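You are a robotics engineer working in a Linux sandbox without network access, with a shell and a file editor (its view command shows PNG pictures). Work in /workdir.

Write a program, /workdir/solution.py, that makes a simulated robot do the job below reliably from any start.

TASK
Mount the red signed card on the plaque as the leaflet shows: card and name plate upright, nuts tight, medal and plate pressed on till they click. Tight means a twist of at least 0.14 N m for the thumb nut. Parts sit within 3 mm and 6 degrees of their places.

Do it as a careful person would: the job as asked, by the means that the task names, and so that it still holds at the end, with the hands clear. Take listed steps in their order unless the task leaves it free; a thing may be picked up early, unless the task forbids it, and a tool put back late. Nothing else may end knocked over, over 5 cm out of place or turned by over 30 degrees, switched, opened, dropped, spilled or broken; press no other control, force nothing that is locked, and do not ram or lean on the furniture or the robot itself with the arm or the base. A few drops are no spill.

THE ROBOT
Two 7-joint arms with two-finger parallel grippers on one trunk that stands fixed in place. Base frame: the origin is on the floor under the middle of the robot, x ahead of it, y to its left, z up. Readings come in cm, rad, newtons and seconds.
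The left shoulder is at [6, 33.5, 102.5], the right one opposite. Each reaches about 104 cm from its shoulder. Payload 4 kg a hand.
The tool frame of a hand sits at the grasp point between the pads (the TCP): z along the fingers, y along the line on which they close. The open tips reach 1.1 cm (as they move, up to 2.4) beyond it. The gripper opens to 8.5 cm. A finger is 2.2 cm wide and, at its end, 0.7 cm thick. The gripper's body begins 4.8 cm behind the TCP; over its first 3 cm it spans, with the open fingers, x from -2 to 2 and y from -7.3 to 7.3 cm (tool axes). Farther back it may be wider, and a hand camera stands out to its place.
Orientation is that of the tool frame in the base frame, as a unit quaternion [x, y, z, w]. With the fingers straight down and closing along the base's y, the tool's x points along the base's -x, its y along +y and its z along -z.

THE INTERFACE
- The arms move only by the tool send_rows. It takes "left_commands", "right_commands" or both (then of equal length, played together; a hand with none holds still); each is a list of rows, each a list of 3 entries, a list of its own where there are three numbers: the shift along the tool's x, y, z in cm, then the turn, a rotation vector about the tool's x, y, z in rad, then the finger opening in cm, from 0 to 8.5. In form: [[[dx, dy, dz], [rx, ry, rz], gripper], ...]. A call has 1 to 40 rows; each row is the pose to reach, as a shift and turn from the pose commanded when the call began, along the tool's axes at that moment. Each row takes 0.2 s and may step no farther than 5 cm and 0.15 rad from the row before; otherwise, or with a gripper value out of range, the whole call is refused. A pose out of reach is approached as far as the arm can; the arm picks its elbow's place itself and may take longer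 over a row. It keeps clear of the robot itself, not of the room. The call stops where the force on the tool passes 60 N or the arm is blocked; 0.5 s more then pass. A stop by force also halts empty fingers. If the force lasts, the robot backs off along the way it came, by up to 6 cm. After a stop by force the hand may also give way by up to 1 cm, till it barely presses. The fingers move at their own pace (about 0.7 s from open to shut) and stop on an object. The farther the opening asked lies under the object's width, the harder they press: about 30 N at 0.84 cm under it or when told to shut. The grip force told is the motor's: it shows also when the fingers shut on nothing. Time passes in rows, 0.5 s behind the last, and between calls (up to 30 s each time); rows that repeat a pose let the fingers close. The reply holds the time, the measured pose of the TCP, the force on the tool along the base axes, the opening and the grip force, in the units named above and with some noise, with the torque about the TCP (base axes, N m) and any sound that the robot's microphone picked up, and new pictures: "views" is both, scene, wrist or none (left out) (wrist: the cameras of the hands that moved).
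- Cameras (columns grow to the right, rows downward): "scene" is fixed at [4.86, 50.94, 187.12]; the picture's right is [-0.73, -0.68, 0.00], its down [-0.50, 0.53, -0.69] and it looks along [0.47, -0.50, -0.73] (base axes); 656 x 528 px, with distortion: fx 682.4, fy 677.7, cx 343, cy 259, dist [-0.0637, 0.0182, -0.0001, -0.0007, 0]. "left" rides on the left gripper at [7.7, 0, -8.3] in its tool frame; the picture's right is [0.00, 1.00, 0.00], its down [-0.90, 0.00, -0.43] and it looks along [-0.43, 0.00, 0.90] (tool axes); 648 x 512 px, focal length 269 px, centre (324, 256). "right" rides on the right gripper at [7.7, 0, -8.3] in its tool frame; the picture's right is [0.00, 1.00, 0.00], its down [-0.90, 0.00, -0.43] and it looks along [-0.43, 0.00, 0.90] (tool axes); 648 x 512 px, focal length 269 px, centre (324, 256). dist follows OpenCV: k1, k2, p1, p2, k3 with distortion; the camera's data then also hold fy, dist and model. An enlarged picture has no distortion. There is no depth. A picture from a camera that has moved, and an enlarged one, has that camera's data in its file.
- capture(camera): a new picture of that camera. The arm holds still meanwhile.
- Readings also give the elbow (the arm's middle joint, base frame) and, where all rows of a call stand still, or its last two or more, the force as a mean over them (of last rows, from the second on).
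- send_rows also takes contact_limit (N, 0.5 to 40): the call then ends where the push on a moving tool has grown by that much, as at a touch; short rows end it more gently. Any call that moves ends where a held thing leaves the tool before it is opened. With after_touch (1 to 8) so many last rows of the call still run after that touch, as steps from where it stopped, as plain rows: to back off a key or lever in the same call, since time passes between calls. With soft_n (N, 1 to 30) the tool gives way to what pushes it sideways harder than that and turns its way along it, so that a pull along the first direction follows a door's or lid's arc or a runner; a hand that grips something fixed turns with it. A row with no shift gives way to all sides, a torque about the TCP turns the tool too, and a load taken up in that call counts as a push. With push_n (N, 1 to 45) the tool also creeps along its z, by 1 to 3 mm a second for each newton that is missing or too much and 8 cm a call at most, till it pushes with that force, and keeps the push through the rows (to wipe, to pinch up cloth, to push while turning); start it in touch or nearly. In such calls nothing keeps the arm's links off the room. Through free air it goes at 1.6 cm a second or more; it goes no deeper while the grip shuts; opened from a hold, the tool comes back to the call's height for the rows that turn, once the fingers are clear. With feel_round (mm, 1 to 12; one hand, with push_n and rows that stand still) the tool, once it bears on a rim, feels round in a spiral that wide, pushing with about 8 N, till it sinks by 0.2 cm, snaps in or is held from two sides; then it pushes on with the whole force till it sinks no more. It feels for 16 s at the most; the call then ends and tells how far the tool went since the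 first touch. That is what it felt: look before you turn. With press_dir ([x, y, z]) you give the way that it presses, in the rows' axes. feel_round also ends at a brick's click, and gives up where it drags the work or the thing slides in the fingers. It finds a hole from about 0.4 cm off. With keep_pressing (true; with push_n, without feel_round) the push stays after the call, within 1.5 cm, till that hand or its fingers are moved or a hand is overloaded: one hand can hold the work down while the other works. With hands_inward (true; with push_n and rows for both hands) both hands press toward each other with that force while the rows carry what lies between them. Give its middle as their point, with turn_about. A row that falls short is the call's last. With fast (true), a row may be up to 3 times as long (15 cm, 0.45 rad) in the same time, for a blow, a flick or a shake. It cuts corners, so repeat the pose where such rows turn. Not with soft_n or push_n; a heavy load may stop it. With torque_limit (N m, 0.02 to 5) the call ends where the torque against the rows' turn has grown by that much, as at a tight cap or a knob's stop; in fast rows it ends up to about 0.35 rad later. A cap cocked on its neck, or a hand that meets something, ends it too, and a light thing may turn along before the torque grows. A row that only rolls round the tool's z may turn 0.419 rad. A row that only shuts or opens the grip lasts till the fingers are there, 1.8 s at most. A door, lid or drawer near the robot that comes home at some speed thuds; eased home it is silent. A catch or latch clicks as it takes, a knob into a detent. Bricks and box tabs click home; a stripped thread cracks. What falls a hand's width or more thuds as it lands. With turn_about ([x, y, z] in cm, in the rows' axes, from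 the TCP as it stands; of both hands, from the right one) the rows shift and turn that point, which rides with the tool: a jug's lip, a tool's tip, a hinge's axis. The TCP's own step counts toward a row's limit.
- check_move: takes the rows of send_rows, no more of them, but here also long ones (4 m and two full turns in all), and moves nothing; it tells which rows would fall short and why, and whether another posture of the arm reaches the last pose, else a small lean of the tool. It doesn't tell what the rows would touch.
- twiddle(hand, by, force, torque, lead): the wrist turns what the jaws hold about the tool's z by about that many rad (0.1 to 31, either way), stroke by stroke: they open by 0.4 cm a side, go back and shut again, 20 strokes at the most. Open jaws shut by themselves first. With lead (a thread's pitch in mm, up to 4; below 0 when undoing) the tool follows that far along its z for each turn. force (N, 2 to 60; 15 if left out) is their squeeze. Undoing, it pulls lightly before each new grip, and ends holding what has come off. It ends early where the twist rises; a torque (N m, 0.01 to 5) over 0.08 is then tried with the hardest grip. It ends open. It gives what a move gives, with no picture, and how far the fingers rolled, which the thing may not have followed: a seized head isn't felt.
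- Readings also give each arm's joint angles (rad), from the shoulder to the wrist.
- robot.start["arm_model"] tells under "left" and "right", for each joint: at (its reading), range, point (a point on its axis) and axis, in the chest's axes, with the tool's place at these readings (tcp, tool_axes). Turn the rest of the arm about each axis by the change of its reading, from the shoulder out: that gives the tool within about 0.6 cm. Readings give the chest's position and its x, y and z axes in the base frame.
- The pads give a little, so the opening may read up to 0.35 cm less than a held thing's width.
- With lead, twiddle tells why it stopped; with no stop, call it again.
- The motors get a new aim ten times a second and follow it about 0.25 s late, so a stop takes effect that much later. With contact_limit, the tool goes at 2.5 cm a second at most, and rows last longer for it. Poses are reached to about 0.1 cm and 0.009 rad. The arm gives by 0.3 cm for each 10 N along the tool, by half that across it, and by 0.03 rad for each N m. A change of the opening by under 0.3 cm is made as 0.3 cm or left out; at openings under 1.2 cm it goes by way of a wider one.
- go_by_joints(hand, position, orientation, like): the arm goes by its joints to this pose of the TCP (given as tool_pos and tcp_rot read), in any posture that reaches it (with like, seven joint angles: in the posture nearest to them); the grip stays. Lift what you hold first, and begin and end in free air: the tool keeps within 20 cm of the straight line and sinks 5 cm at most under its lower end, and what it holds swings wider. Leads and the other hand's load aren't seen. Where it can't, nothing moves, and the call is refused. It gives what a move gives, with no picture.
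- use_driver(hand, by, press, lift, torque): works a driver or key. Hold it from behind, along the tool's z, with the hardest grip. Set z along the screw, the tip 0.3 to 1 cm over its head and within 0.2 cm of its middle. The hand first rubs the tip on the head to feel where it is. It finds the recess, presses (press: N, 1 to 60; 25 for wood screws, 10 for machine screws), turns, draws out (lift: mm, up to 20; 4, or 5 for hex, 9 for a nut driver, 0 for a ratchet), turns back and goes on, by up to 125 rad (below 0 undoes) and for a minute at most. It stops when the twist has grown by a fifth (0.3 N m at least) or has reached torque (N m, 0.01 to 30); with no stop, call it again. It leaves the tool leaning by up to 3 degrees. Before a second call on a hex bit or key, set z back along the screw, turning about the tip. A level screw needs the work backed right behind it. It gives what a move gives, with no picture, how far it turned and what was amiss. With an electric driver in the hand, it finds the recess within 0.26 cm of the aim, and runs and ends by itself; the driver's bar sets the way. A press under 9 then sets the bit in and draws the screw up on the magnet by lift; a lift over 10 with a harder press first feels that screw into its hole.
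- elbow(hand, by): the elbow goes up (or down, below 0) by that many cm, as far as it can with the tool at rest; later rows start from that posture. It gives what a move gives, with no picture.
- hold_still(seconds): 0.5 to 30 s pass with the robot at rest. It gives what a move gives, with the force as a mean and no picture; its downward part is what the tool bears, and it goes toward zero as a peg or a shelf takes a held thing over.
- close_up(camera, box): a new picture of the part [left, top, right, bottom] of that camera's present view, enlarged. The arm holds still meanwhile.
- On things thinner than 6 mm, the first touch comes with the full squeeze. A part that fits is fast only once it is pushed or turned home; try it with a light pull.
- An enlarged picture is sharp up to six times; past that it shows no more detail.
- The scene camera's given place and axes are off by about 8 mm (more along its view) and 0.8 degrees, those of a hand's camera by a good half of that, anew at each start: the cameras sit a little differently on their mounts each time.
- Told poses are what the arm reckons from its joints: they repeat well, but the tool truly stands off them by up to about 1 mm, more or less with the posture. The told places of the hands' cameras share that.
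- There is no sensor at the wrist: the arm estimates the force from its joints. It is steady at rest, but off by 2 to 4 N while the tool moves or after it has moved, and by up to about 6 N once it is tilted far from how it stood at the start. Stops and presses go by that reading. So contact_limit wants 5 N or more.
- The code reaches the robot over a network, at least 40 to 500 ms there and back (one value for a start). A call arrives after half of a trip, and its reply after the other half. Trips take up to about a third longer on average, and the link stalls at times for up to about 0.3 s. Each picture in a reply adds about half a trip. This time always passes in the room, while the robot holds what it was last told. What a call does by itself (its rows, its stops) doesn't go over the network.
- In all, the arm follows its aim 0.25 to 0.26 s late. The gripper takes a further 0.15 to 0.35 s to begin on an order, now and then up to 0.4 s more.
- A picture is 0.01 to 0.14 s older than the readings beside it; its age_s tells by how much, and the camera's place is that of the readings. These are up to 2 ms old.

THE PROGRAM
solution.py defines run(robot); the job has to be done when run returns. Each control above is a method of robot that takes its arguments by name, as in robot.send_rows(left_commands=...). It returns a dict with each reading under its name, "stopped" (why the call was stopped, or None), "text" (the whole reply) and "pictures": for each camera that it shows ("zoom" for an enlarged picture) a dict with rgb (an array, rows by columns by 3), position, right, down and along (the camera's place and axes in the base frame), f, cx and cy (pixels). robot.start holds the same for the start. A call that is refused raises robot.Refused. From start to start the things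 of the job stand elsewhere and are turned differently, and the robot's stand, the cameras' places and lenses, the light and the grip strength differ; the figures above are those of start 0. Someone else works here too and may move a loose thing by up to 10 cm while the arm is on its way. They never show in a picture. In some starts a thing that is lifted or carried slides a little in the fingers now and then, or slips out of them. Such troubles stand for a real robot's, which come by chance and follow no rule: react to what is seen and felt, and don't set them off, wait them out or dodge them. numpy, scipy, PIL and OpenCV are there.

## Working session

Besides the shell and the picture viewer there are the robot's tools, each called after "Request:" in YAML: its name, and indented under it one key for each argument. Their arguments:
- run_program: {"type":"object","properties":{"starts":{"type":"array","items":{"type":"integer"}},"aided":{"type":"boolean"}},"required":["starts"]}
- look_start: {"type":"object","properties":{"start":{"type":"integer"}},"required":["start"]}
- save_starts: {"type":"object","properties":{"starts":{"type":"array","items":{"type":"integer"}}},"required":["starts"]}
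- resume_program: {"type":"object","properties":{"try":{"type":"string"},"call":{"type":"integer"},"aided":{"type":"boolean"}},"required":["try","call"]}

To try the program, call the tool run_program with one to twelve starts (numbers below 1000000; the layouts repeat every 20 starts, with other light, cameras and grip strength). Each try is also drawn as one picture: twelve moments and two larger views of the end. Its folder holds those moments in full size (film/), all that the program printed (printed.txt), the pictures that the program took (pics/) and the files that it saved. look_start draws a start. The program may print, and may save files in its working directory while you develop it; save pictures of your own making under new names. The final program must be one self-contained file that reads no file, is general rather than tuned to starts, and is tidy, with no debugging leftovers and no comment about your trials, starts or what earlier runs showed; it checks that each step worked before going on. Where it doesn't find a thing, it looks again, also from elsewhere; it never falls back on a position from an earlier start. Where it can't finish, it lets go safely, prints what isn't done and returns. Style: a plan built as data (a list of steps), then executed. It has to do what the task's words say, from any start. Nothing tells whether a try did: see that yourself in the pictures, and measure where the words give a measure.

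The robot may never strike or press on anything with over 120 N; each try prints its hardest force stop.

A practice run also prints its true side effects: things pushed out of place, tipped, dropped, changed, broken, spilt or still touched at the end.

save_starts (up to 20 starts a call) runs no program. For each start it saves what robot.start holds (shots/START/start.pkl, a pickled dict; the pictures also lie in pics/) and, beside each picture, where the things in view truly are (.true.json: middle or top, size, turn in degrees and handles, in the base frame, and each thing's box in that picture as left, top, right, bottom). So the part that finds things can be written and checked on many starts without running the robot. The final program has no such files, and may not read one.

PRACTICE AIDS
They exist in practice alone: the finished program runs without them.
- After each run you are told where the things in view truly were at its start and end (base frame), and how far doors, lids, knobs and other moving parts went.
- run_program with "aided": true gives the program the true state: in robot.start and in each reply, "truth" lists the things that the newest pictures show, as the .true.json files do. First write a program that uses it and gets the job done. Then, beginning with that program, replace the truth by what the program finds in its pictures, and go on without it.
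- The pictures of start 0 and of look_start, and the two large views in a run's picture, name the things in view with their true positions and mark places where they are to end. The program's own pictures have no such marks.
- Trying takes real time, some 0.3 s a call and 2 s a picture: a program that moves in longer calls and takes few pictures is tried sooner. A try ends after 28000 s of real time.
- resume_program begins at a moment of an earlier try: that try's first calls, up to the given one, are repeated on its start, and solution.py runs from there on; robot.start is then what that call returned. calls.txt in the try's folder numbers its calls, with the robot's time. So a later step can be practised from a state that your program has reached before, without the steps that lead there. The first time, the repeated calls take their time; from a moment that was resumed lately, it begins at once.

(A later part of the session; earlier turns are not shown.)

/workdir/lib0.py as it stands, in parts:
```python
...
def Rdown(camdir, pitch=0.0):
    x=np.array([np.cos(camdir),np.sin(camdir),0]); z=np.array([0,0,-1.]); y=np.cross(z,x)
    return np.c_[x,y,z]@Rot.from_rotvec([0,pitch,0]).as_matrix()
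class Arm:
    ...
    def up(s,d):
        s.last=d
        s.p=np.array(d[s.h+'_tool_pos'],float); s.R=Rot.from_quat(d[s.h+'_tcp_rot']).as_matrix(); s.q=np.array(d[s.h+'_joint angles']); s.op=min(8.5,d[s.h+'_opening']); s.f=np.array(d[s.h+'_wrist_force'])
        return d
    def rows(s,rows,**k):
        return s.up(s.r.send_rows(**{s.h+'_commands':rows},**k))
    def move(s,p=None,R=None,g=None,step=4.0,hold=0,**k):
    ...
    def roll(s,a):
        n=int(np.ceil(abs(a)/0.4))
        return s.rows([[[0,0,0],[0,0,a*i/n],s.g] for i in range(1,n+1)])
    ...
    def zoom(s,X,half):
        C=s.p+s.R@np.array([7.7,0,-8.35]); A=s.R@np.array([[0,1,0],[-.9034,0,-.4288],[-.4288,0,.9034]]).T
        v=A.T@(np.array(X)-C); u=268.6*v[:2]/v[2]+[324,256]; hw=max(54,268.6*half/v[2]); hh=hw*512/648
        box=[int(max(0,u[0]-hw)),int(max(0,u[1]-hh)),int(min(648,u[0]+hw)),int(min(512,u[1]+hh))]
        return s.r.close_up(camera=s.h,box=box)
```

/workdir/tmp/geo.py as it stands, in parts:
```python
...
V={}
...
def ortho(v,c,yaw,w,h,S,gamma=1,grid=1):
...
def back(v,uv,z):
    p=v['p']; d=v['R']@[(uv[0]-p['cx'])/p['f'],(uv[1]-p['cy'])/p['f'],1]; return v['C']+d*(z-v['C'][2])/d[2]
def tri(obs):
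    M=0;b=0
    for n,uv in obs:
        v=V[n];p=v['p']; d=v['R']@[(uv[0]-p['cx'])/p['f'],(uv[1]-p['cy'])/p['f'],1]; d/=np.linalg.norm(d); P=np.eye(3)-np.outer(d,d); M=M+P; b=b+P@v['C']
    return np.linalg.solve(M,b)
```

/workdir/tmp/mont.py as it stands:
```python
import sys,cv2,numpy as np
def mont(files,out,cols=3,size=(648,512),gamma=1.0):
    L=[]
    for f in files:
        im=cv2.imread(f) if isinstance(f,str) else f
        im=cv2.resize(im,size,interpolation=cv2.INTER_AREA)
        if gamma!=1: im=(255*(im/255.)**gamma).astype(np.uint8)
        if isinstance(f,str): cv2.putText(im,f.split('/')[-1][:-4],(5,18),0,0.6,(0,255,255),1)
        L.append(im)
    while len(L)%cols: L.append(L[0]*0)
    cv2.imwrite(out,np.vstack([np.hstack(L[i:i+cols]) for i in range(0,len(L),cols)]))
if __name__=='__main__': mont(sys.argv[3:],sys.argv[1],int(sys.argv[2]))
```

View /workdir/tmp/m1.png

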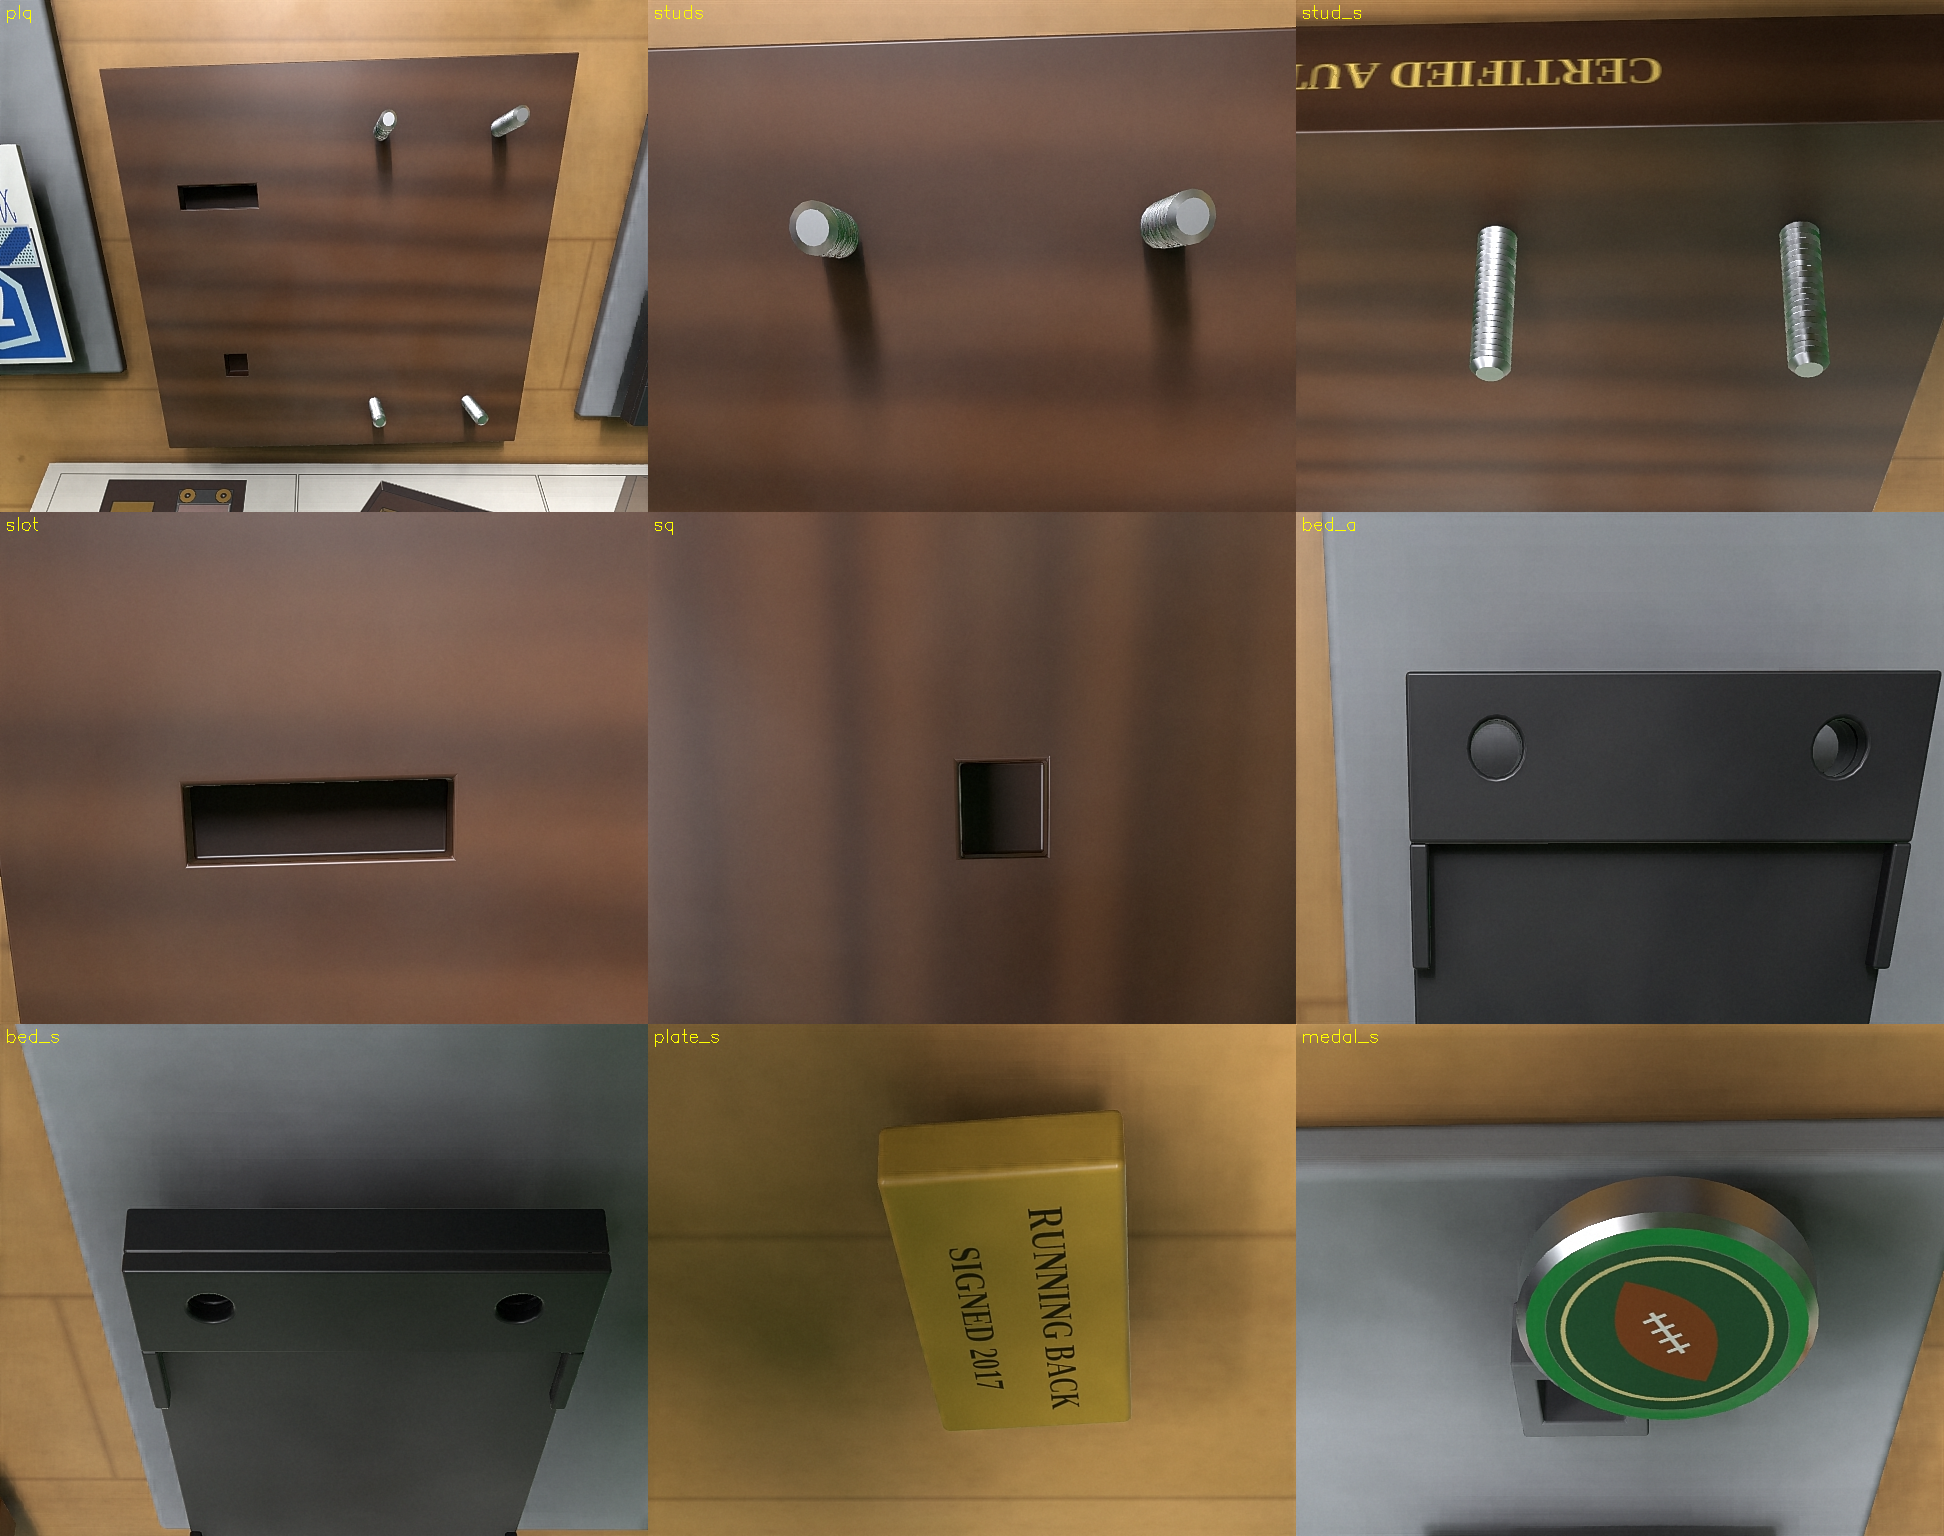

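View /workdir/tmp/m2.png

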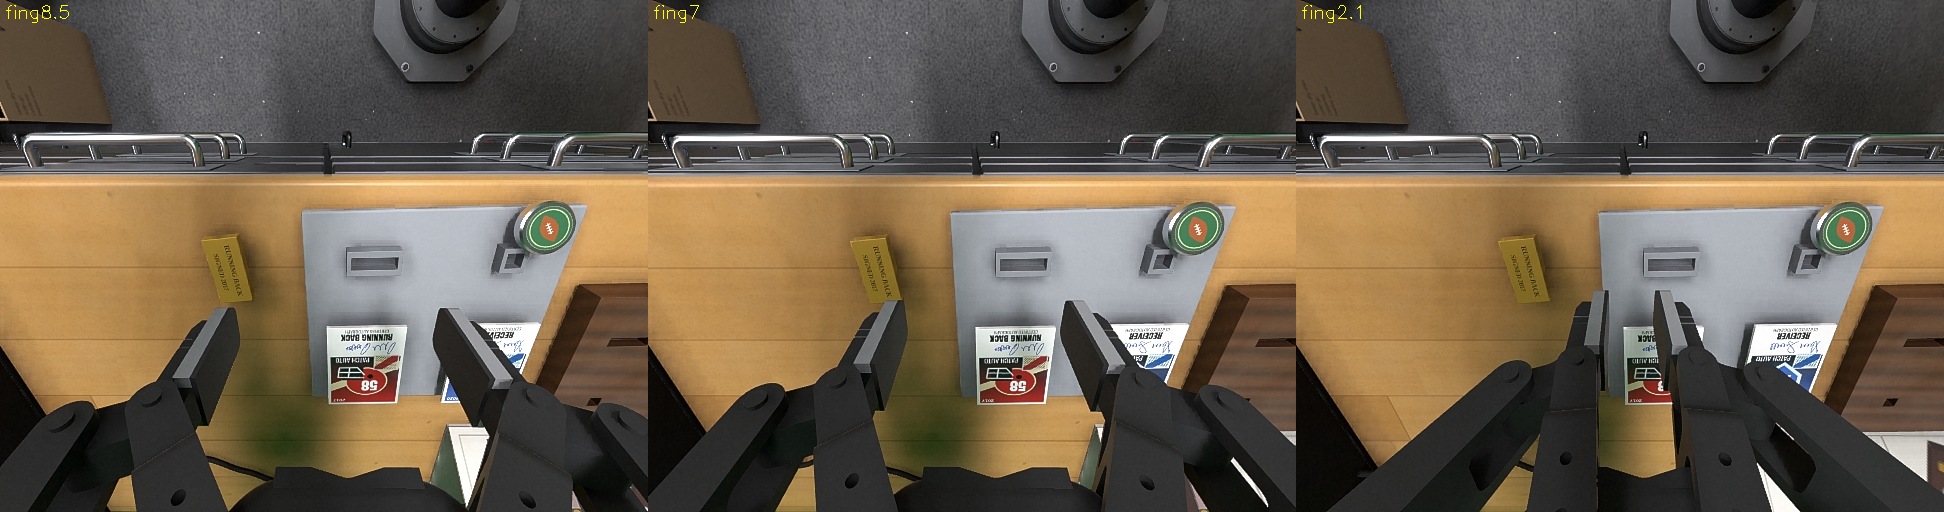

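```bash
cd /workdir; cat > tmp/g1.py <<'EOF'
import sys; sys.path.insert(0,'/workdir/tmp')
from geo import *
np.set_printoptions(precision=3,suppress=True)
print('stud tops',tri([('studs',(812-648,227)),('stud_s',(1490-1296,373)),('plq',(389,118))]),tri([('studs',(1192-648,215)),('stud_s',(1808-1296,369)),('plq',(523,113))]))
for z in (94.8,):
  cs=np.array([back(V['plq'],uv,z) for uv in [(100,69),(579,53),(514,440),(170,447)]]); print(z,cs,[np.linalg.norm(cs[i]-cs[i-1]) for i in range(4)])
print('slot corner',tri([('slot',(181,783-512)),('plq',(177.5,185))]),tri([('slot',(455,860-512)),('plq',(258.5,208))]))
print('sq corner',tri([('sq',(955-648,760-512)),('plq',(247.5,353.5))]))
c=cs.mean(0); e=cs[0]-cs[1]+cs[3]-cs[2]; yaw=np.arctan2(e[1],e[0]); print(c,np.degrees(yaw))
Rm=Rot.from_rotvec([0,0,yaw]).as_matrix()
loc=lambda X:Rm.T@(X-c)
print('studs',[loc(back(V['plq'],uv,97.7)) for uv in [(389,118),(523,113),(378,422),(482,419)]])
print('slot',[loc(back(V['slot'],(u,v-512),94.8)) for u,v in [(181,783),(455,775),(455,860),(186,867)]])
print('sq',[loc(back(V['sq'],(u-648,v-512),94.8)) for u,v in [(955,760),(1049,758),(1049,857),(957,858)]])
print('bed corner',tri([('bed_a',(1407-1296,673-512)),('bed_s',(123,1272-1024))]),tri([('bed_a',(1941-1296,672-512)),('bed_s',(611,1271-1024))]))
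print('bed',[back(V['bed_a'],(u-1296,v-512),96.2) for u,v in [(1407,673),(1941,672),(1468,748),(1524,748),(1812,748),(1869,748),(1496,716),(1496,780),(1411,843),(1427,845),(1414,968),(1893,845),(1910,845)]])
ims=[ortho(V['card'],[56,-34.5,95.3],np.radians(-89),8,10,60,0.8),ortho(V['plate'],[47,-45.1,94.45],np.radians(6),6.4,4,150,0.8,0.5)]
cv2.imwrite('/workdir/tmp/m1.png',np.hstack(ims))
EOF
python3 tmp/g1.py
```

```text
stud tops [50.8   -6.486 97.668] [50.673 -1.901 97.676]
94.8 [[ 48.691 -17.344  94.8  ]
 [ 48.252   0.902  94.8  ]
 [ 64.427   1.284  94.8  ]
 [ 64.866 -16.944  94.8  ]] [np.float64(16.179329199903478), np.float64(18.251028005892266), np.float64(16.17922274329204), np.float64(18.23348447779446)]
slot corner [ 52.642 -14.816  95.085] [ 53.503 -11.472  95.341]
sq corner [ 59.717 -12.416  95.079]
[56.559 -8.025 94.8  ] -88.62051664153915
studs [array([-1.678, -5.74 ,  2.9  ]), array([-6.27 , -5.763,  2.9  ]), array([-1.596,  5.654,  2.9  ]), array([-6.249,  5.615,  2.9  ])]
slot [array([ 6.735, -4.062,  0.   ]), array([ 3.347, -4.067,  0.   ]), array([ 3.325, -3.089,  0.   ]), array([ 6.746, -3.091,  0.   ])]
sq [array([4.473, 3.036, 0.   ]), array([4.477, 4.201, 0.   ]), array([5.614, 4.205, 0.   ]), array([5.6  , 3.026, 0.   ])]
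bed corner [49.901  6.327 96.144] [49.899 13.284 96.121]
bed [array([49.905,  6.325, 96.2  ]), array([49.906, 13.255, 96.2  ]), array([50.777,  7.119, 96.2  ]), array([50.778,  7.868, 96.2  ]), array([50.783, 11.716, 96.2  ]), array([50.784, 12.476, 96.2  ]), array([50.4  ,  7.489, 96.2  ]), array([51.165,  7.498, 96.2  ]), array([51.955,  6.326, 96.2  ]), array([51.981,  6.548, 96.2  ]), array([53.652,  6.327, 96.2  ]), array([51.987, 13.018, 96.2  ]), array([51.987, 13.254, 96.2  ])]
```

View /workdir/tmp/m1.png

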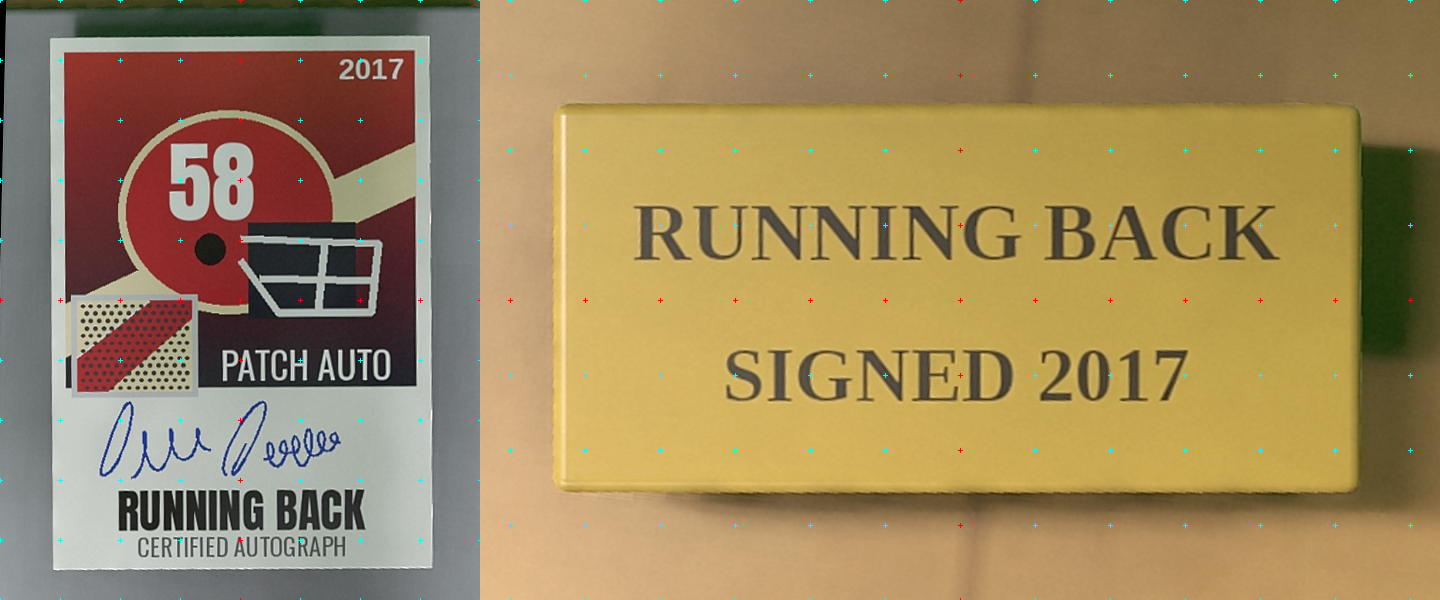

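```bash
cd /workdir; sed -i 's/94\.8/95.0/g' tmp/g1.py; python3 tmp/g1.py | sed -n '2,5p;8,11p'
cat > solution.py <<'EOF'
import sys; sys.path.insert(0,'/workdir')
from lib0 import *
def ext(w): return float(np.interp(w,[0,2.1,3.6,5,6.4,7,8.5],[2.4,2.43,2.3,2.1,1.8,1.61,1.09]))
def run(robot):
    L=Arm(robot,'left'); R=Arm(robot,'right')
    def show(t,a,r):
        extra=[l for l in r['text'].split('\n') if not l.startswith(('left_','right_','chest','clock'))]
        print(t,r['clock'],a.p,'q7',a.q[6],'op',r[a.h+'_opening'],r[a.h+'_grasp_force'],'F',a.f,r[a.h+'_wrist_torque'],extra)
    def pic(a,n,X,half):
        r=a.zoom(X,half); cv2.imwrite(n+'.png',r['pictures']['zoom']['rgb'][:,:,::-1])
    def exact(a,p,Rm):
        a.move(p,Rm,hold=1); a.move(p,Rm,hold=1)
    yaw=np.radians(-88.62); P=np.array([56.47,-8.03,95]); Rp=Rot.from_rotvec([0,0,yaw]).as_matrix()
    W=lambda x,y,z:P+Rp@[x,y,z]
    D=Rdown(np.pi); Dp=Rdown(yaw-np.pi/2)
    R.move([35,-35,115],D)
    L.move([36,40,120]); L.roll(2.5); L.roll(2.5); L.move([45,15,112],D)
    def carry(a,name,src,Rs,w,dst,Rd,zs,zd,opn=8.5):
        a.move([*src,104],Rs,g=opn); exact(a,[*src,zs+ext(w)],Rs)
        show(name+' grip',a,a.move(g=w-0.4,hold=4))
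        a.move([*src,101]); pic(a,name+'_held',a.p-[0,0,1],8)
        a.move([*dst[:2],101],Rd); exact(a,[*dst[:2],98.2+ext(w)],Rd); pic(a,name+'_over',a.p-[0,0,1],8)
        show(name+' down',a,a.move([*dst[:2],zd+ext(w)-0.2],step=0.15,contact_limit=8))
        show(name+' open',a,a.move(g=opn,hold=4)); a.move(a.p+[0,0,8]); pic(a,name+'_done',dst,8)
    carry(L,'bed',[56.5,9.8],D,7,W(-3.9,0,0),Dp,95.1,95.1)
    L.move([45,25,110],D)
    R.move([50,-33,106],Rdown(np.radians(170)))
    carry(R,'card',[55.96,-34.49],Rdown(np.radians(181.3)),6.35,W(-3.9,0,0),Dp,94.95,95.75,7.6)
    R.move([40,-30,112],D)
    carry(L,'cover',[56.5,20.2],D,7,W(-3.9,0,0),Dp,95.05,96.25)
    src=[44.1,0.7]
    L.move([*src,104],Rdown(np.radians(187)),g=4); exact(L,[*src,93.3+2.43],L.R)
    show('nut grip',L,L.move(g=1.6,hold=4)); L.move([*src,102]); pic(L,'nut_held',L.p-[0,0,2],2)
    S=W(-1.6,-5.7,0); exact(L,[*S[:2],98.3+2.43],Rdown(np.radians(270))); pic(L,'nut_over',L.p-[0,0,2.5],2)
    show('nut down',L,L.move([*S[:2],97+2.43],step=0.1,contact_limit=6))
    for i in range(4):
        r=L.up(robot.twiddle(hand='left',by=20,lead=1.0,torque=0.2)); show('tw',L,r); pic(L,f'tw{i}',S+[0,0,2.5],2)
EOF
```

```text
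95.0 [[ 48.74  -17.265  95.   ]
 [ 48.305   0.815  95.   ]
 [ 64.333   1.194  95.   ]
 [ 64.768 -16.869  95.   ]] [np.float64(16.0322667622946), np.float64(18.085134807586464), np.float64(16.032161273323332), np.float64(18.06775074184797)]
[56.536 -8.031 95.   ] -88.62051664153915
studs [array([-1.683, -5.717,  2.7  ]), array([-6.275, -5.74 ,  2.7  ]), array([-1.601,  5.677,  2.7  ]), array([-6.255,  5.638,  2.7  ])]
slot [array([ 6.706, -4.04 ,  0.   ]), array([ 3.36 , -4.044,  0.   ]), array([ 3.339, -3.079,  0.   ]), array([ 6.717, -3.081,  0.   ])]
sq [array([4.471, 3.063, 0.   ]), array([4.475, 4.214, 0.   ]), array([5.597, 4.218, 0.   ]), array([5.583, 3.054, 0.   ])]
```

Request:
run_program:
  starts: [0]

```text
start 0: the program ran to its end; ended at 265 s after 68 calls; force stops 0; side effects: none; picture: runs/007_start0/film.png
truly, at the start (base frame, cm): walnut plaque middle [56.6, -8.1, 95.3], turned -89.0 degrees; card bed middle [56.5, 9.8, 95.6], turned -90.0 degrees; signed card middle [56.0, -34.5, 95.1], turned -89.0 degrees; acrylic cover middle [56.5, 20.2, 95.3], turned -90.0 degrees; thumb nut middle [60.6, 26.6, 93.7], turned 81.0 degrees; thumb nut middle [43.5, 26.7, 93.7], turned -90.0 degrees; thumb nut middle [43.6, 8.2, 93.8], turned -44.0 degrees; thumb nut middle [44.1, 0.7, 93.7], turned -173.0 degrees; football medal middle [43.4, -23.2, 94.6], turned -150.0 degrees; name plate middle [47.0, -45.1, 93.7], turned 6.0 degrees; signed card middle [55.7, -24.1, 95.1], turned -89.0 degrees; parts rest middle [51.9, -29.4, 94.0], turned -89.0 degrees
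truly, at the end (base frame, cm): walnut plaque middle [56.4, -8.0, 95.3], turned -89.0 degrees; card bed middle [56.3, -4.0, 95.8], turned -88.0 degrees; signed card middle [56.8, -7.7, 96.5], turned -89.0 degrees; acrylic cover middle [56.3, -4.1, 97.3], turned -89.0 degrees; thumb nut middle [60.6, 26.6, 93.7], turned 81.0 degrees; thumb nut middle [43.5, 26.7, 93.7], turned -90.0 degrees; thumb nut middle [43.6, 8.2, 93.8], turned -44.0 degrees; thumb nut middle [50.6, -6.5, 97.8], turned 61.0 degrees; football medal middle [43.4, -23.2, 94.6], turned -150.0 degrees; name plate middle [47.0, -45.1, 93.7], turned 6.0 degrees; signed card middle [55.7, -24.1, 95.1], turned -89.0 degrees; third cabinet shallow drawer middle [56.3, -5.7, 81.3], slid to 0.0 (shut 0.0, open 32.0); parts rest middle [51.9, -29.4, 94.0], turned -89.0 degrees; parts rest middle [54.1, 15.0, 94.0], turned -90.0 degrees; card plaque leaflet middle [76.2, -3.6, 106.3], turned -90.0 degrees; third cabinet tool drawer middle [56.1, -5.7, 72.9], slid to 0.0 (shut 0.0, open 32.0)
truly, parts that move: light tent button slides from 0 (shut) to 2 (open) mm: -0 at the start, -0 to -0 on the way, -0 at the end; third cabinet shallow drawer slides from 0 (shut) to 320 (open) mm: 0 at the start, 0 to 0 on the way, 0 at the end; third cabinet tool drawer slides from 0 (shut) to 320 (open) mm: 0 at the start, 0 to 0 on the way, 0 at the end
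[ 55.92 -34.47  96.84] q7 2.7 op 6.36 18.0 F [-2.5  0.1  1.7] [-0.01, -0.37, -0.01] ["right joints allow a turn about the tool's z of: [6.283, -0.698]"]
card down 53.3 [ 56.65  -7.65 100.6 ] q7 2.124 op 6.36 17.8 F [-3.6  3.  -0.2] [-0.37, -0.57, 0.18] ['right hand out of reach, approached as far as the arm can: row 4 (row 4: joint 1 at its end (1 is at the shoulder); short by 0.4 cm and 0.017 rad)', "right joints allow a turn about the tool's z of: [5.061, -0.873]"]
card open 55.7 [ 56.64  -7.65 100.59] q7 2.124 op 7.68 0.1 F [-3.4  2.9  0. ] [-0.35, -0.53, 0.18] ["right joints allow a turn about the tool's z of: [5.061, -0.873]"]
cover grip 66.5 [56.53 20.16 96.66] q7 2.971 op 7.0 17.7 F [ 0.1 -0.1  3.8] [0.14, -0.02, 0.11] ["left joints allow a turn about the tool's z of: [0.873, -6.283]"]
cover down 77.2 [56.46 -4.11 98.28] q7 2.539 op 7.0 17.6 F [ 0.2 -0.4  0.7] [0.09, 0.04, 0.19] ["left joints allow a turn about the tool's z of: [0.524, -5.934]", "stopped in row 15 (left hand): the force on the tool changed by as much as was asked; the commanded pose now lies on the row's line, as far along as the tool got"]
cover open 79.5 [56.46 -4.11 98.27] q7 2.539 op 8.52 0.0 F [ 0.1 -0.6  0.2] [0.08, 0.07, 0.14] ["left joints allow a turn about the tool's z of: [0.524, -5.934]"]
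nut grip 88.5 [44.11  0.69 95.79] q7 2.381 op 2.08 17.7 F [-0.1 -1.2 -1.4] [0.11, -0.05, -0.04] ["left joints allow a turn about the tool's z of: [1.571, -6.283]"]
nut down 97.5 [ 50.68  -6.57 100.44] q7 1.026 op 2.08 17.4 F [-0.7 -0.5  0.3] [0.19, -0.36, 0.21] ["left joints allow a turn about the tool's z of: [2.269, -4.363]", "stopped in row 8 (left hand): the force on the tool changed by as much as was asked; the commanded pose now lies on the row's line, as far along as the tool got"]
tw 159.0 [ 50.65  -6.48 100.11] q7 2.56 op 3.24 0.1 F [-0.9 -1.4  0.1] [0.19, -0.35, 0.04] ['fingers rolled: 14.486', 'strokes: 6']
tw 234.1 [50.66 -6.47 99.96] q7 1.559 op 3.08 0.1 F [-1.1  0.5 -0.3] [-0.03, -0.31, 0.04] ['fingers rolled: 12.06', 'strokes: 7', 'stopped: the twist at the wrist rose to the torque asked for']
tw 250.4 [50.71 -6.44 99.97] q7 1.857 op 3.16 0.1 F [-1.2  1.8  0.5] [-0.26, -0.3, -0.07] ['fingers rolled: 0.977', 'strokes: 2', 'stopped: the twist at the wrist rose to the torque asked for']
tw 264.6 [50.7  -6.45 99.97] q7 2.311 op 2.96 0.1 F [ 0.9 -1.4 -0.7] [0.3, -0.1, 0.01] ['fingers rolled: 0.297', 'strokes: 2', 'stopped: the twist at the wrist rose to the torque asked for']
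```

```bash
cd /workdir/runs/007_start0; head -4 printed.txt | cut -c1-330; python3 ../../tmp/mont.py ../../tmp/m1.png 4 bed_held.png bed_over.png bed_done.png card_held.png cover_held.png cover_over.png cover_done.png nut_held.png nut_over.png tw0.png tw1.png tw3.png; tail -5 calls.txt | cut -c1-200
```

```text
bed grip 20.2 [56.58  9.87 96.76] q7 2.777 op 7.0 17.4 F [ 0.9 -0.9 -0.1] [0.17, 0.05, 0.03] ["left joints allow a turn about the tool's z of: [0.873, -6.283]"]
bed down 28.9 [56.5  -4.15 99.36] q7 2.541 op 7.0 17.3 F [ 0.6  0.8 -0.2] [-0.14, -0.11, -0.03] ["left joints allow a turn about the tool's z of: [0.524, -5.934]", "stopped in row 8 (left hand): the force on the tool changed by as much as was asked; the commanded pose now lies on the row's line, as far along as the tool got"]
bed open 31.1 [56.44 -4.19 99.35] q7 2.539 op 8.52 0.0 F [-0.2 -0.2 -0.8] [-0.01, -0.15, 0.02] ["left joints allow a turn about the tool's z of: [0.524, -5.934]"]
card grip 44.5 [ 55.92 -34.47  96.84] q7 2.7 op 6.36 18.0 F [-2.5  0.1  1.7] [-0.01, -0.37, -0.01] ["right joints allow a turn about the tool's z of: [6.283, -0.698]"]
64 234.4 s close_up
65 250.4 s twiddle
66 250.7 s close_up
67 264.6 s twiddle
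68 264.9 s close_up
```

View /workdir/tmp/m1.png

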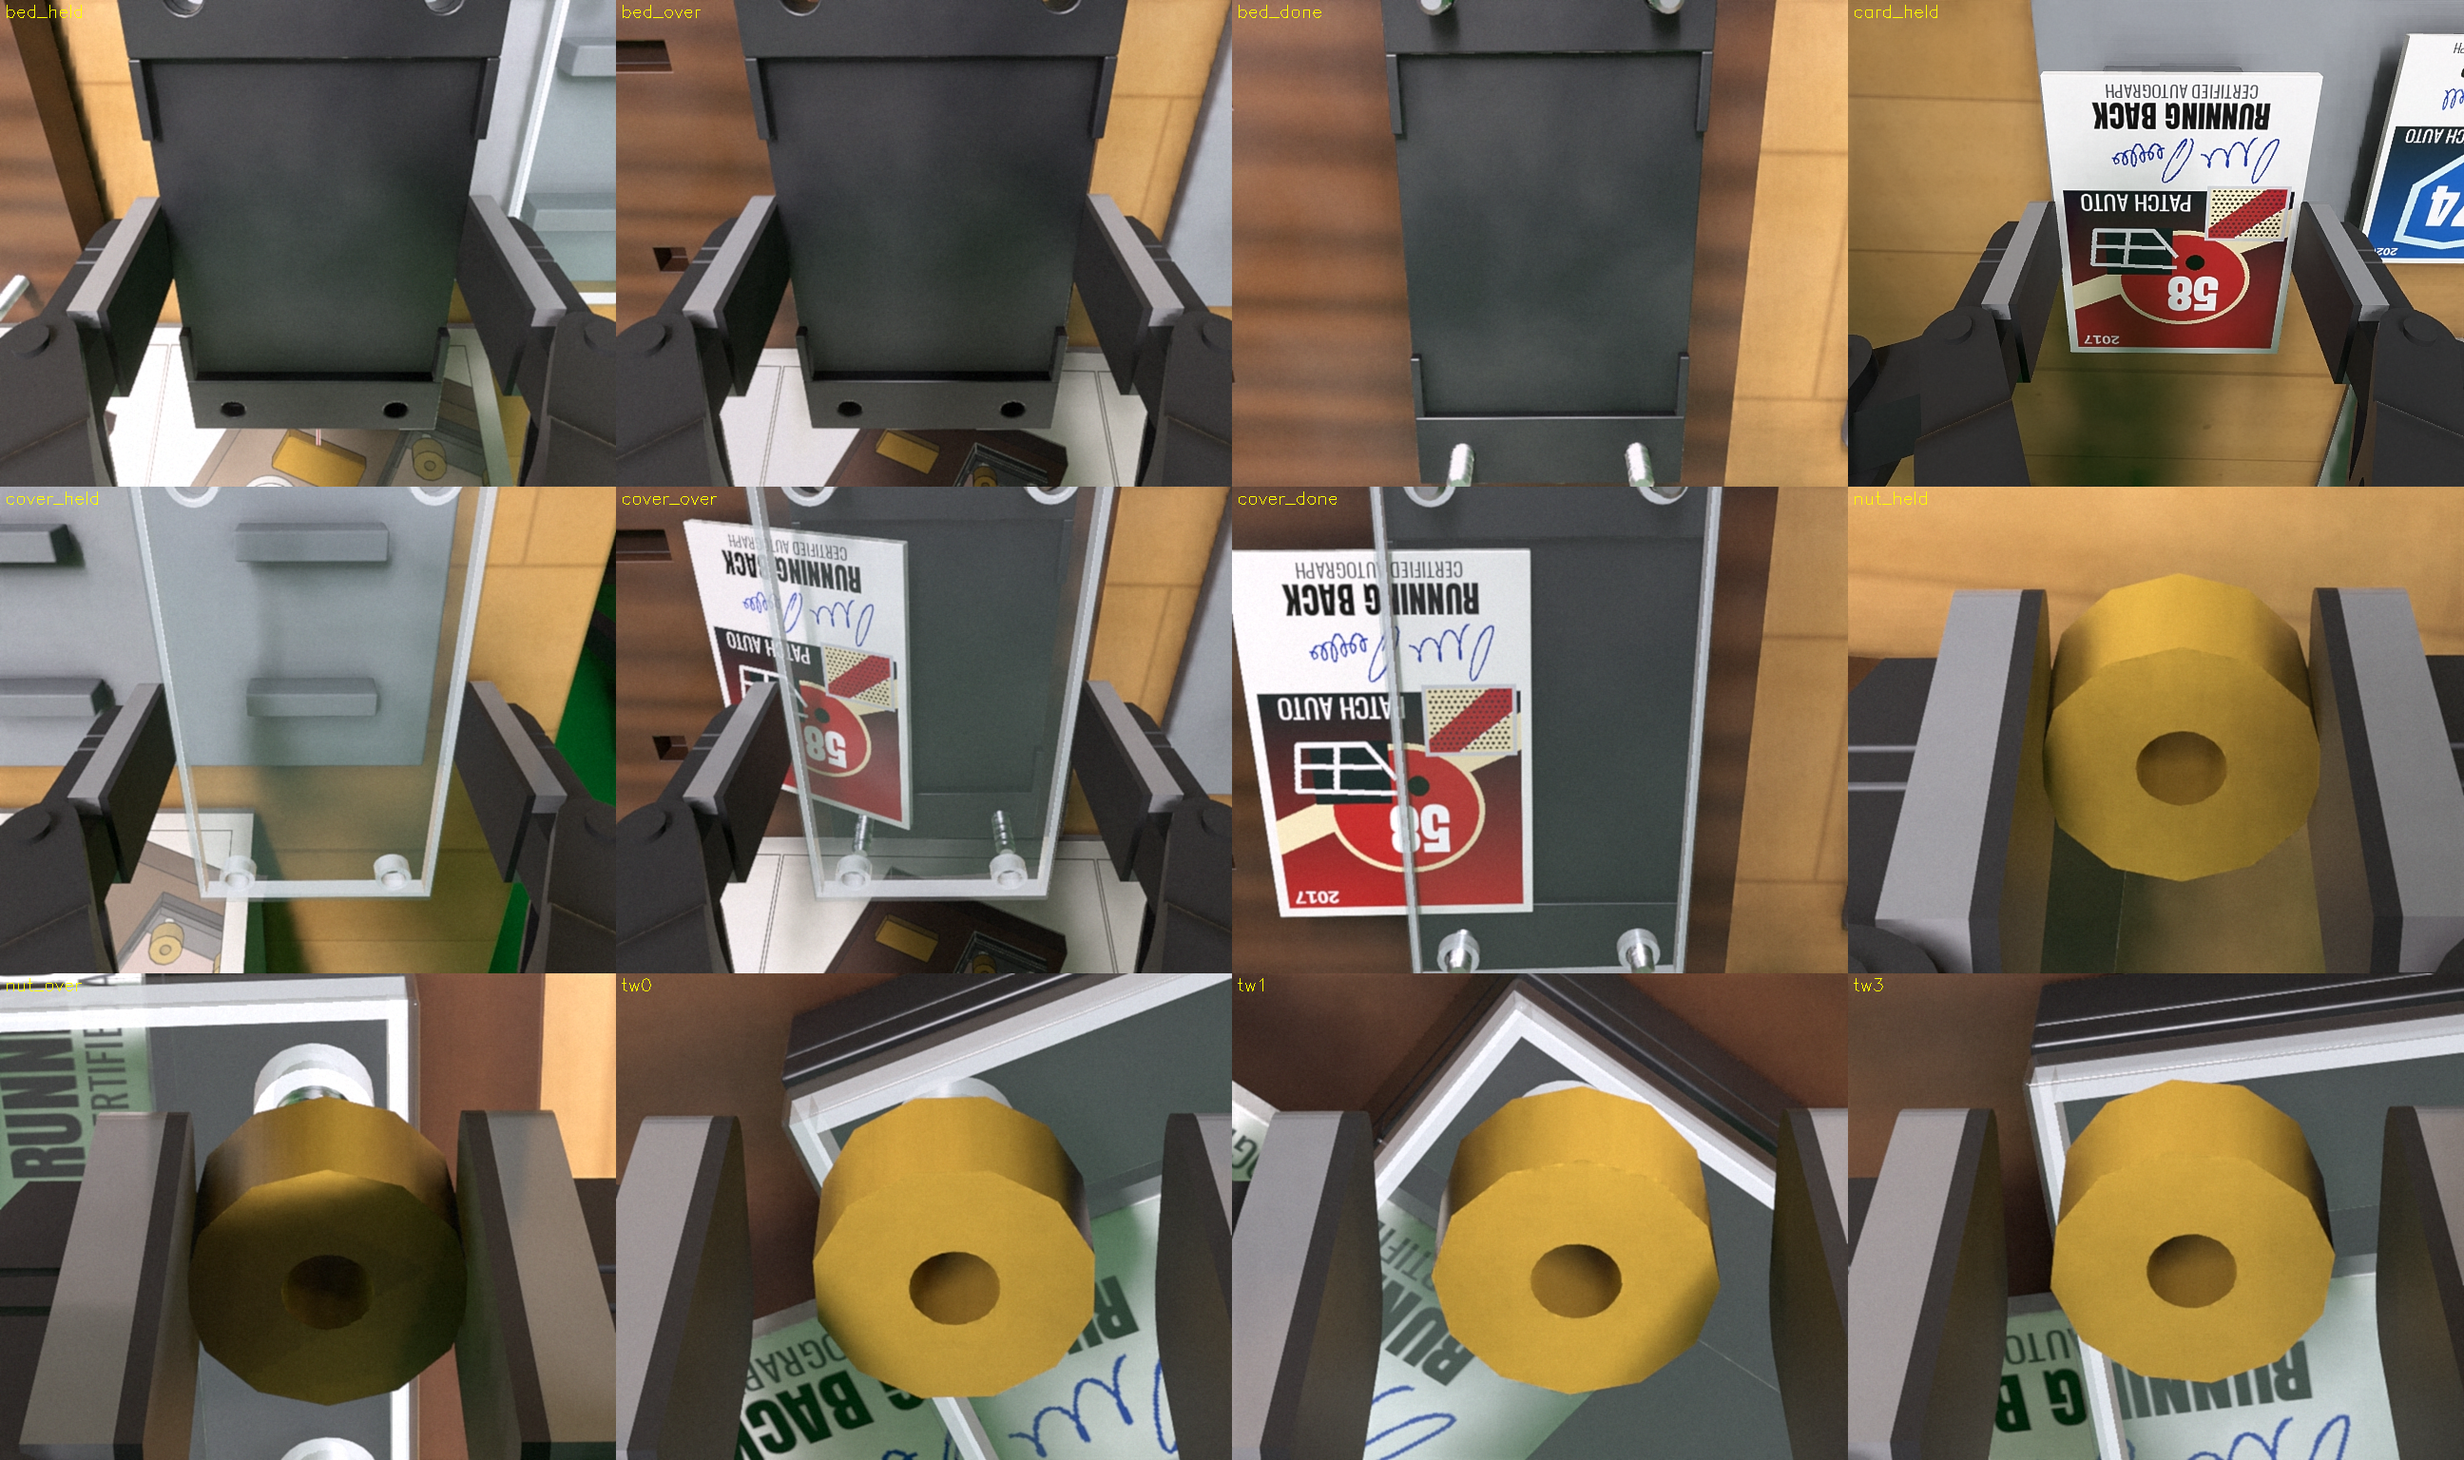

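```bash
cd /workdir
python3 - <<'EOF'
s=open('/workdir/solution.py').read()
a=s.index("    yaw=np.radians(-88.62)")
s=s[:a]+'''    import time; t0=time.time()
    yaw=np.radians(-88.62); P=np.array([56.52,-8.07,95]); Rp=Rot.from_rotvec([0,0,yaw]).as_matrix()
    W=lambda x,y,z:P+Rp@[x,y,z]
    D=Rdown(np.pi); Dp=Rdown(yaw-np.pi/2)
    R.move([40,-30,112],Rdown(2.4))
    # plate
    cd=np.radians(6+90)
    R.move([47,-45.1,103],Rdown(cd),g=4.5); exact(R,[47,-45.1,93.75+2.4],Rdown(cd)); show('plate grip',R,R.move(g=1.7,hold=4))
    R.move([47,-45.1,103]); pic(R,'plate_held',R.p-[0,0,2],4)
    R.move(g=0)
'''
s=s[:a]+'''    import time; t0=time.time()
    yaw=np.radians(-88.62); P=np.array([56.52,-8.07,95]); Rp=Rot.from_rotvec([0,0,yaw]).as_matrix()
    W=lambda x,y,z:P+Rp@[x,y,z]
    D=Rdown(np.pi); Dp=Rdown(yaw-np.pi/2)
    R.move([42,-30,112],Rdown(2.4))
    L.move([36,40,120]); L.roll(2.5); L.roll(2.5); L.move([45,15,112],D)
    def carry(a,name,src,Rs,w,dst,Rd,zs,zd,opn=8.5):
        a.move([*src,104],Rs,g=opn); exact(a,[*src,zs+ext(w)],Rs)
        a.move(g=w-0.4,hold=4)
        a.move([*src,101])
        a.move([*dst[:2],101],Rd); exact(a,[*dst[:2],98.2+ext(w)],Rd)
        show(name+' down',a,a.move([*dst[:2],zd+ext(w)-0.2],step=0.15,contact_limit=12))
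        a.move(g=opn,hold=4); a.move(a.p+[0,0,8])
    carry(L,'bed',[56.5,9.8],D,7,W(-3.9,0,0),Dp,95.1,95.1)
    L.move([45,25,110],D)
    R.move([55,-30,106],Rdown(np.radians(160)))
    carry(R,'card',[55.96,-34.49],Rdown(np.radians(181.3)),6.35,W(-3.9,0,0),Dp,94.95,95.75,7.6)
    R.move([47,-45.1,106],Rdown(np.radians(6)))
    carry(L,'cover',[56.5,20.2],D,7,W(-3.9,0,0),Dp,95.05,96.25)
    src=[44.1,0.7]
    L.move([*src,104],Rdown(np.radians(187)),g=4); exact(L,[*src,93.3+2.43],L.R)
    L.move(g=1.6,hold=4); L.move([*src,102])
    S=W(-1.6,-5.7,0); L.move([*S[:2],102],Rdown(np.radians(300))); exact(L,[*S[:2],98.3+2.43],Rdown(np.radians(60)))
    show('nut down',L,L.move([*S[:2],97+2.43],step=0.1,contact_limit=6))
    print('real',time.time()-t0)
    for i in range(12):
        n=20; a=4.19
        r=L.rows([[[0,0,0.1*a/6.283*k/n],[0,0,a*k/n],1.6] for k in range(1,n+1)],torque_limit=0.15); show('fw',L,r)
        if r['stopped']: break
        L.rows([[[0,0,0],[0,0,0],3.0]]+[[[0,0,0],[0,0,-a*k/11],3.0] for k in range(1,12)]+[[[0,0,0],[0,0,-a],3.0]]*2+[[[0,0,0],[0,0,-a],1.6]]*2)
    print('real',time.time()-t0)
    pic(L,'tw',S+[0,0,2.5],3)
'''
open('/workdir/solution.py','w').write(s)
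EOF
sed -i "s/extra=\[l for l in r\['text'\].split('\\\\n') if not l.startswith(('left_','right_','chest','clock'))\]/extra=[l[:110] for l in r['text'].split('\\\\n') if not l.startswith(('left_','right_','chest','clock','left joints','right joints'))]/" solution.py; grep -n extra= solution.py
```

```text
7:        extra=[l[:110] for l in r['text'].split('\n') if not l.startswith(('left_','right_','chest','clock','left joints','right joints'))]
```

Request:
run_program:
  starts: [0]

```text
start 0: the program ran to its end; ended at 120 s after 54 calls; force stops 0; side effects: none; picture: runs/008_start0/film.png
truly, at the start (base frame, cm): walnut plaque middle [56.6, -8.1, 95.3], turned -89.0 degrees; card bed middle [56.5, 9.8, 95.6], turned -90.0 degrees; signed card middle [56.0, -34.5, 95.1], turned -89.0 degrees; acrylic cover middle [56.5, 20.2, 95.3], turned -90.0 degrees; thumb nut middle [60.6, 26.6, 93.7], turned 81.0 degrees; thumb nut middle [43.5, 26.7, 93.7], turned -90.0 degrees; thumb nut middle [43.6, 8.2, 93.8], turned -44.0 degrees; thumb nut middle [44.1, 0.7, 93.7], turned -173.0 degrees; football medal middle [43.4, -23.2, 94.6], turned -150.0 degrees; name plate middle [47.0, -45.1, 93.7], turned 6.0 degrees; signed card middle [55.7, -24.1, 95.1], turned -89.0 degrees; parts rest middle [51.9, -29.4, 94.0], turned -89.0 degrees
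truly, at the end (base frame, cm): walnut plaque middle [56.6, -8.1, 95.3], turned -89.0 degrees; card bed middle [56.4, -4.2, 95.8], turned -89.0 degrees; signed card middle [56.5, -4.2, 96.1], turned -89.0 degrees; acrylic cover middle [56.4, -4.1, 96.7], turned -89.0 degrees; thumb nut middle [60.6, 26.6, 93.7], turned 81.0 degrees; thumb nut middle [43.5, 26.7, 93.7], turned -90.0 degrees; thumb nut middle [43.6, 8.2, 93.8], turned -44.0 degrees; thumb nut middle [44.9, -7.1, 94.0], turned -70.0 degrees; football medal middle [43.4, -23.2, 94.6], turned -150.0 degrees; name plate middle [47.0, -45.1, 93.7], turned 6.0 degrees; signed card middle [55.7, -24.1, 95.1], turned -89.0 degrees; third cabinet shallow drawer middle [56.3, -5.7, 81.3], slid to 0.0 (shut 0.0, open 32.0); parts rest middle [51.9, -29.4, 94.0], turned -89.0 degrees; parts rest middle [54.1, 15.0, 94.0], turned -90.0 degrees; card plaque leaflet middle [76.2, -3.6, 106.3], turned -90.0 degrees; third cabinet tool drawer middle [56.1, -5.7, 72.9], slid to 0.0 (shut 0.0, open 32.0)
truly, parts that move: third cabinet shallow drawer slides from 0 (shut) to 320 (open) mm: 0 at the start, 0 to 0 on the way, 0 at the end; light tent button slides from 0 (shut) to 2 (open) mm: -0 at the start, -0 to -0 on the way, -0 at the end; third cabinet tool drawer slides from 0 (shut) to 320 (open) mm: 0 at the start, 0 to 0 on the way, 0 at the end; second cabinet shallow drawer slides from 0 (shut) to 320 (open) mm: 0 at the start, 0 to 0 on the way, 0 at the end
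bed down 30.6 [56.42 -4.13 96.9 ] q7 2.539 op 7.0 18.2 F [1.2 0.8 6.5] [0.14, 0.17, 0.19] []
card down 55.9 [56.47 -4.12 97.81] q7 2.443 op 6.36 17.8 F [-3.   2.4 10.7] [-0.51, -0.27, 0.36] []
cover down 81.6 [56.47 -4.12 98.04] q7 2.532 op 7.0 17.4 F [-1.5  0.5  5.5] [0.18, -0.27, 0.15] []
nut down 106.2 [ 50.73  -6.61 100.41] q7 -1.417 op 2.08 17.4 F [-0.6  1.4 -0.4] [-0.09, -0.32, 0.1] ['stopped in row 10 (left hand): the force on the tool changed by as much as was asked; the commanded pose now l']
real 127.80035138130188
fw 111.0 [ 50.8   -6.58 100.38] q7 2.452 op 2.08 16.8 F [ 1.  -0.2  0.3] [0.09, 0.07, -0.09] []
fw 119.0 [ 50.77  -6.59 100.36] q7 -1.079 op 1.6 0.2 F [-1.8 -0.1  0.3] [0.0, -0.41, 0.05] ['stopped in row 4 (left hand): the torque grew by the amount asked; the commanded pose is now the measured one']
real 140.73097443580627
```

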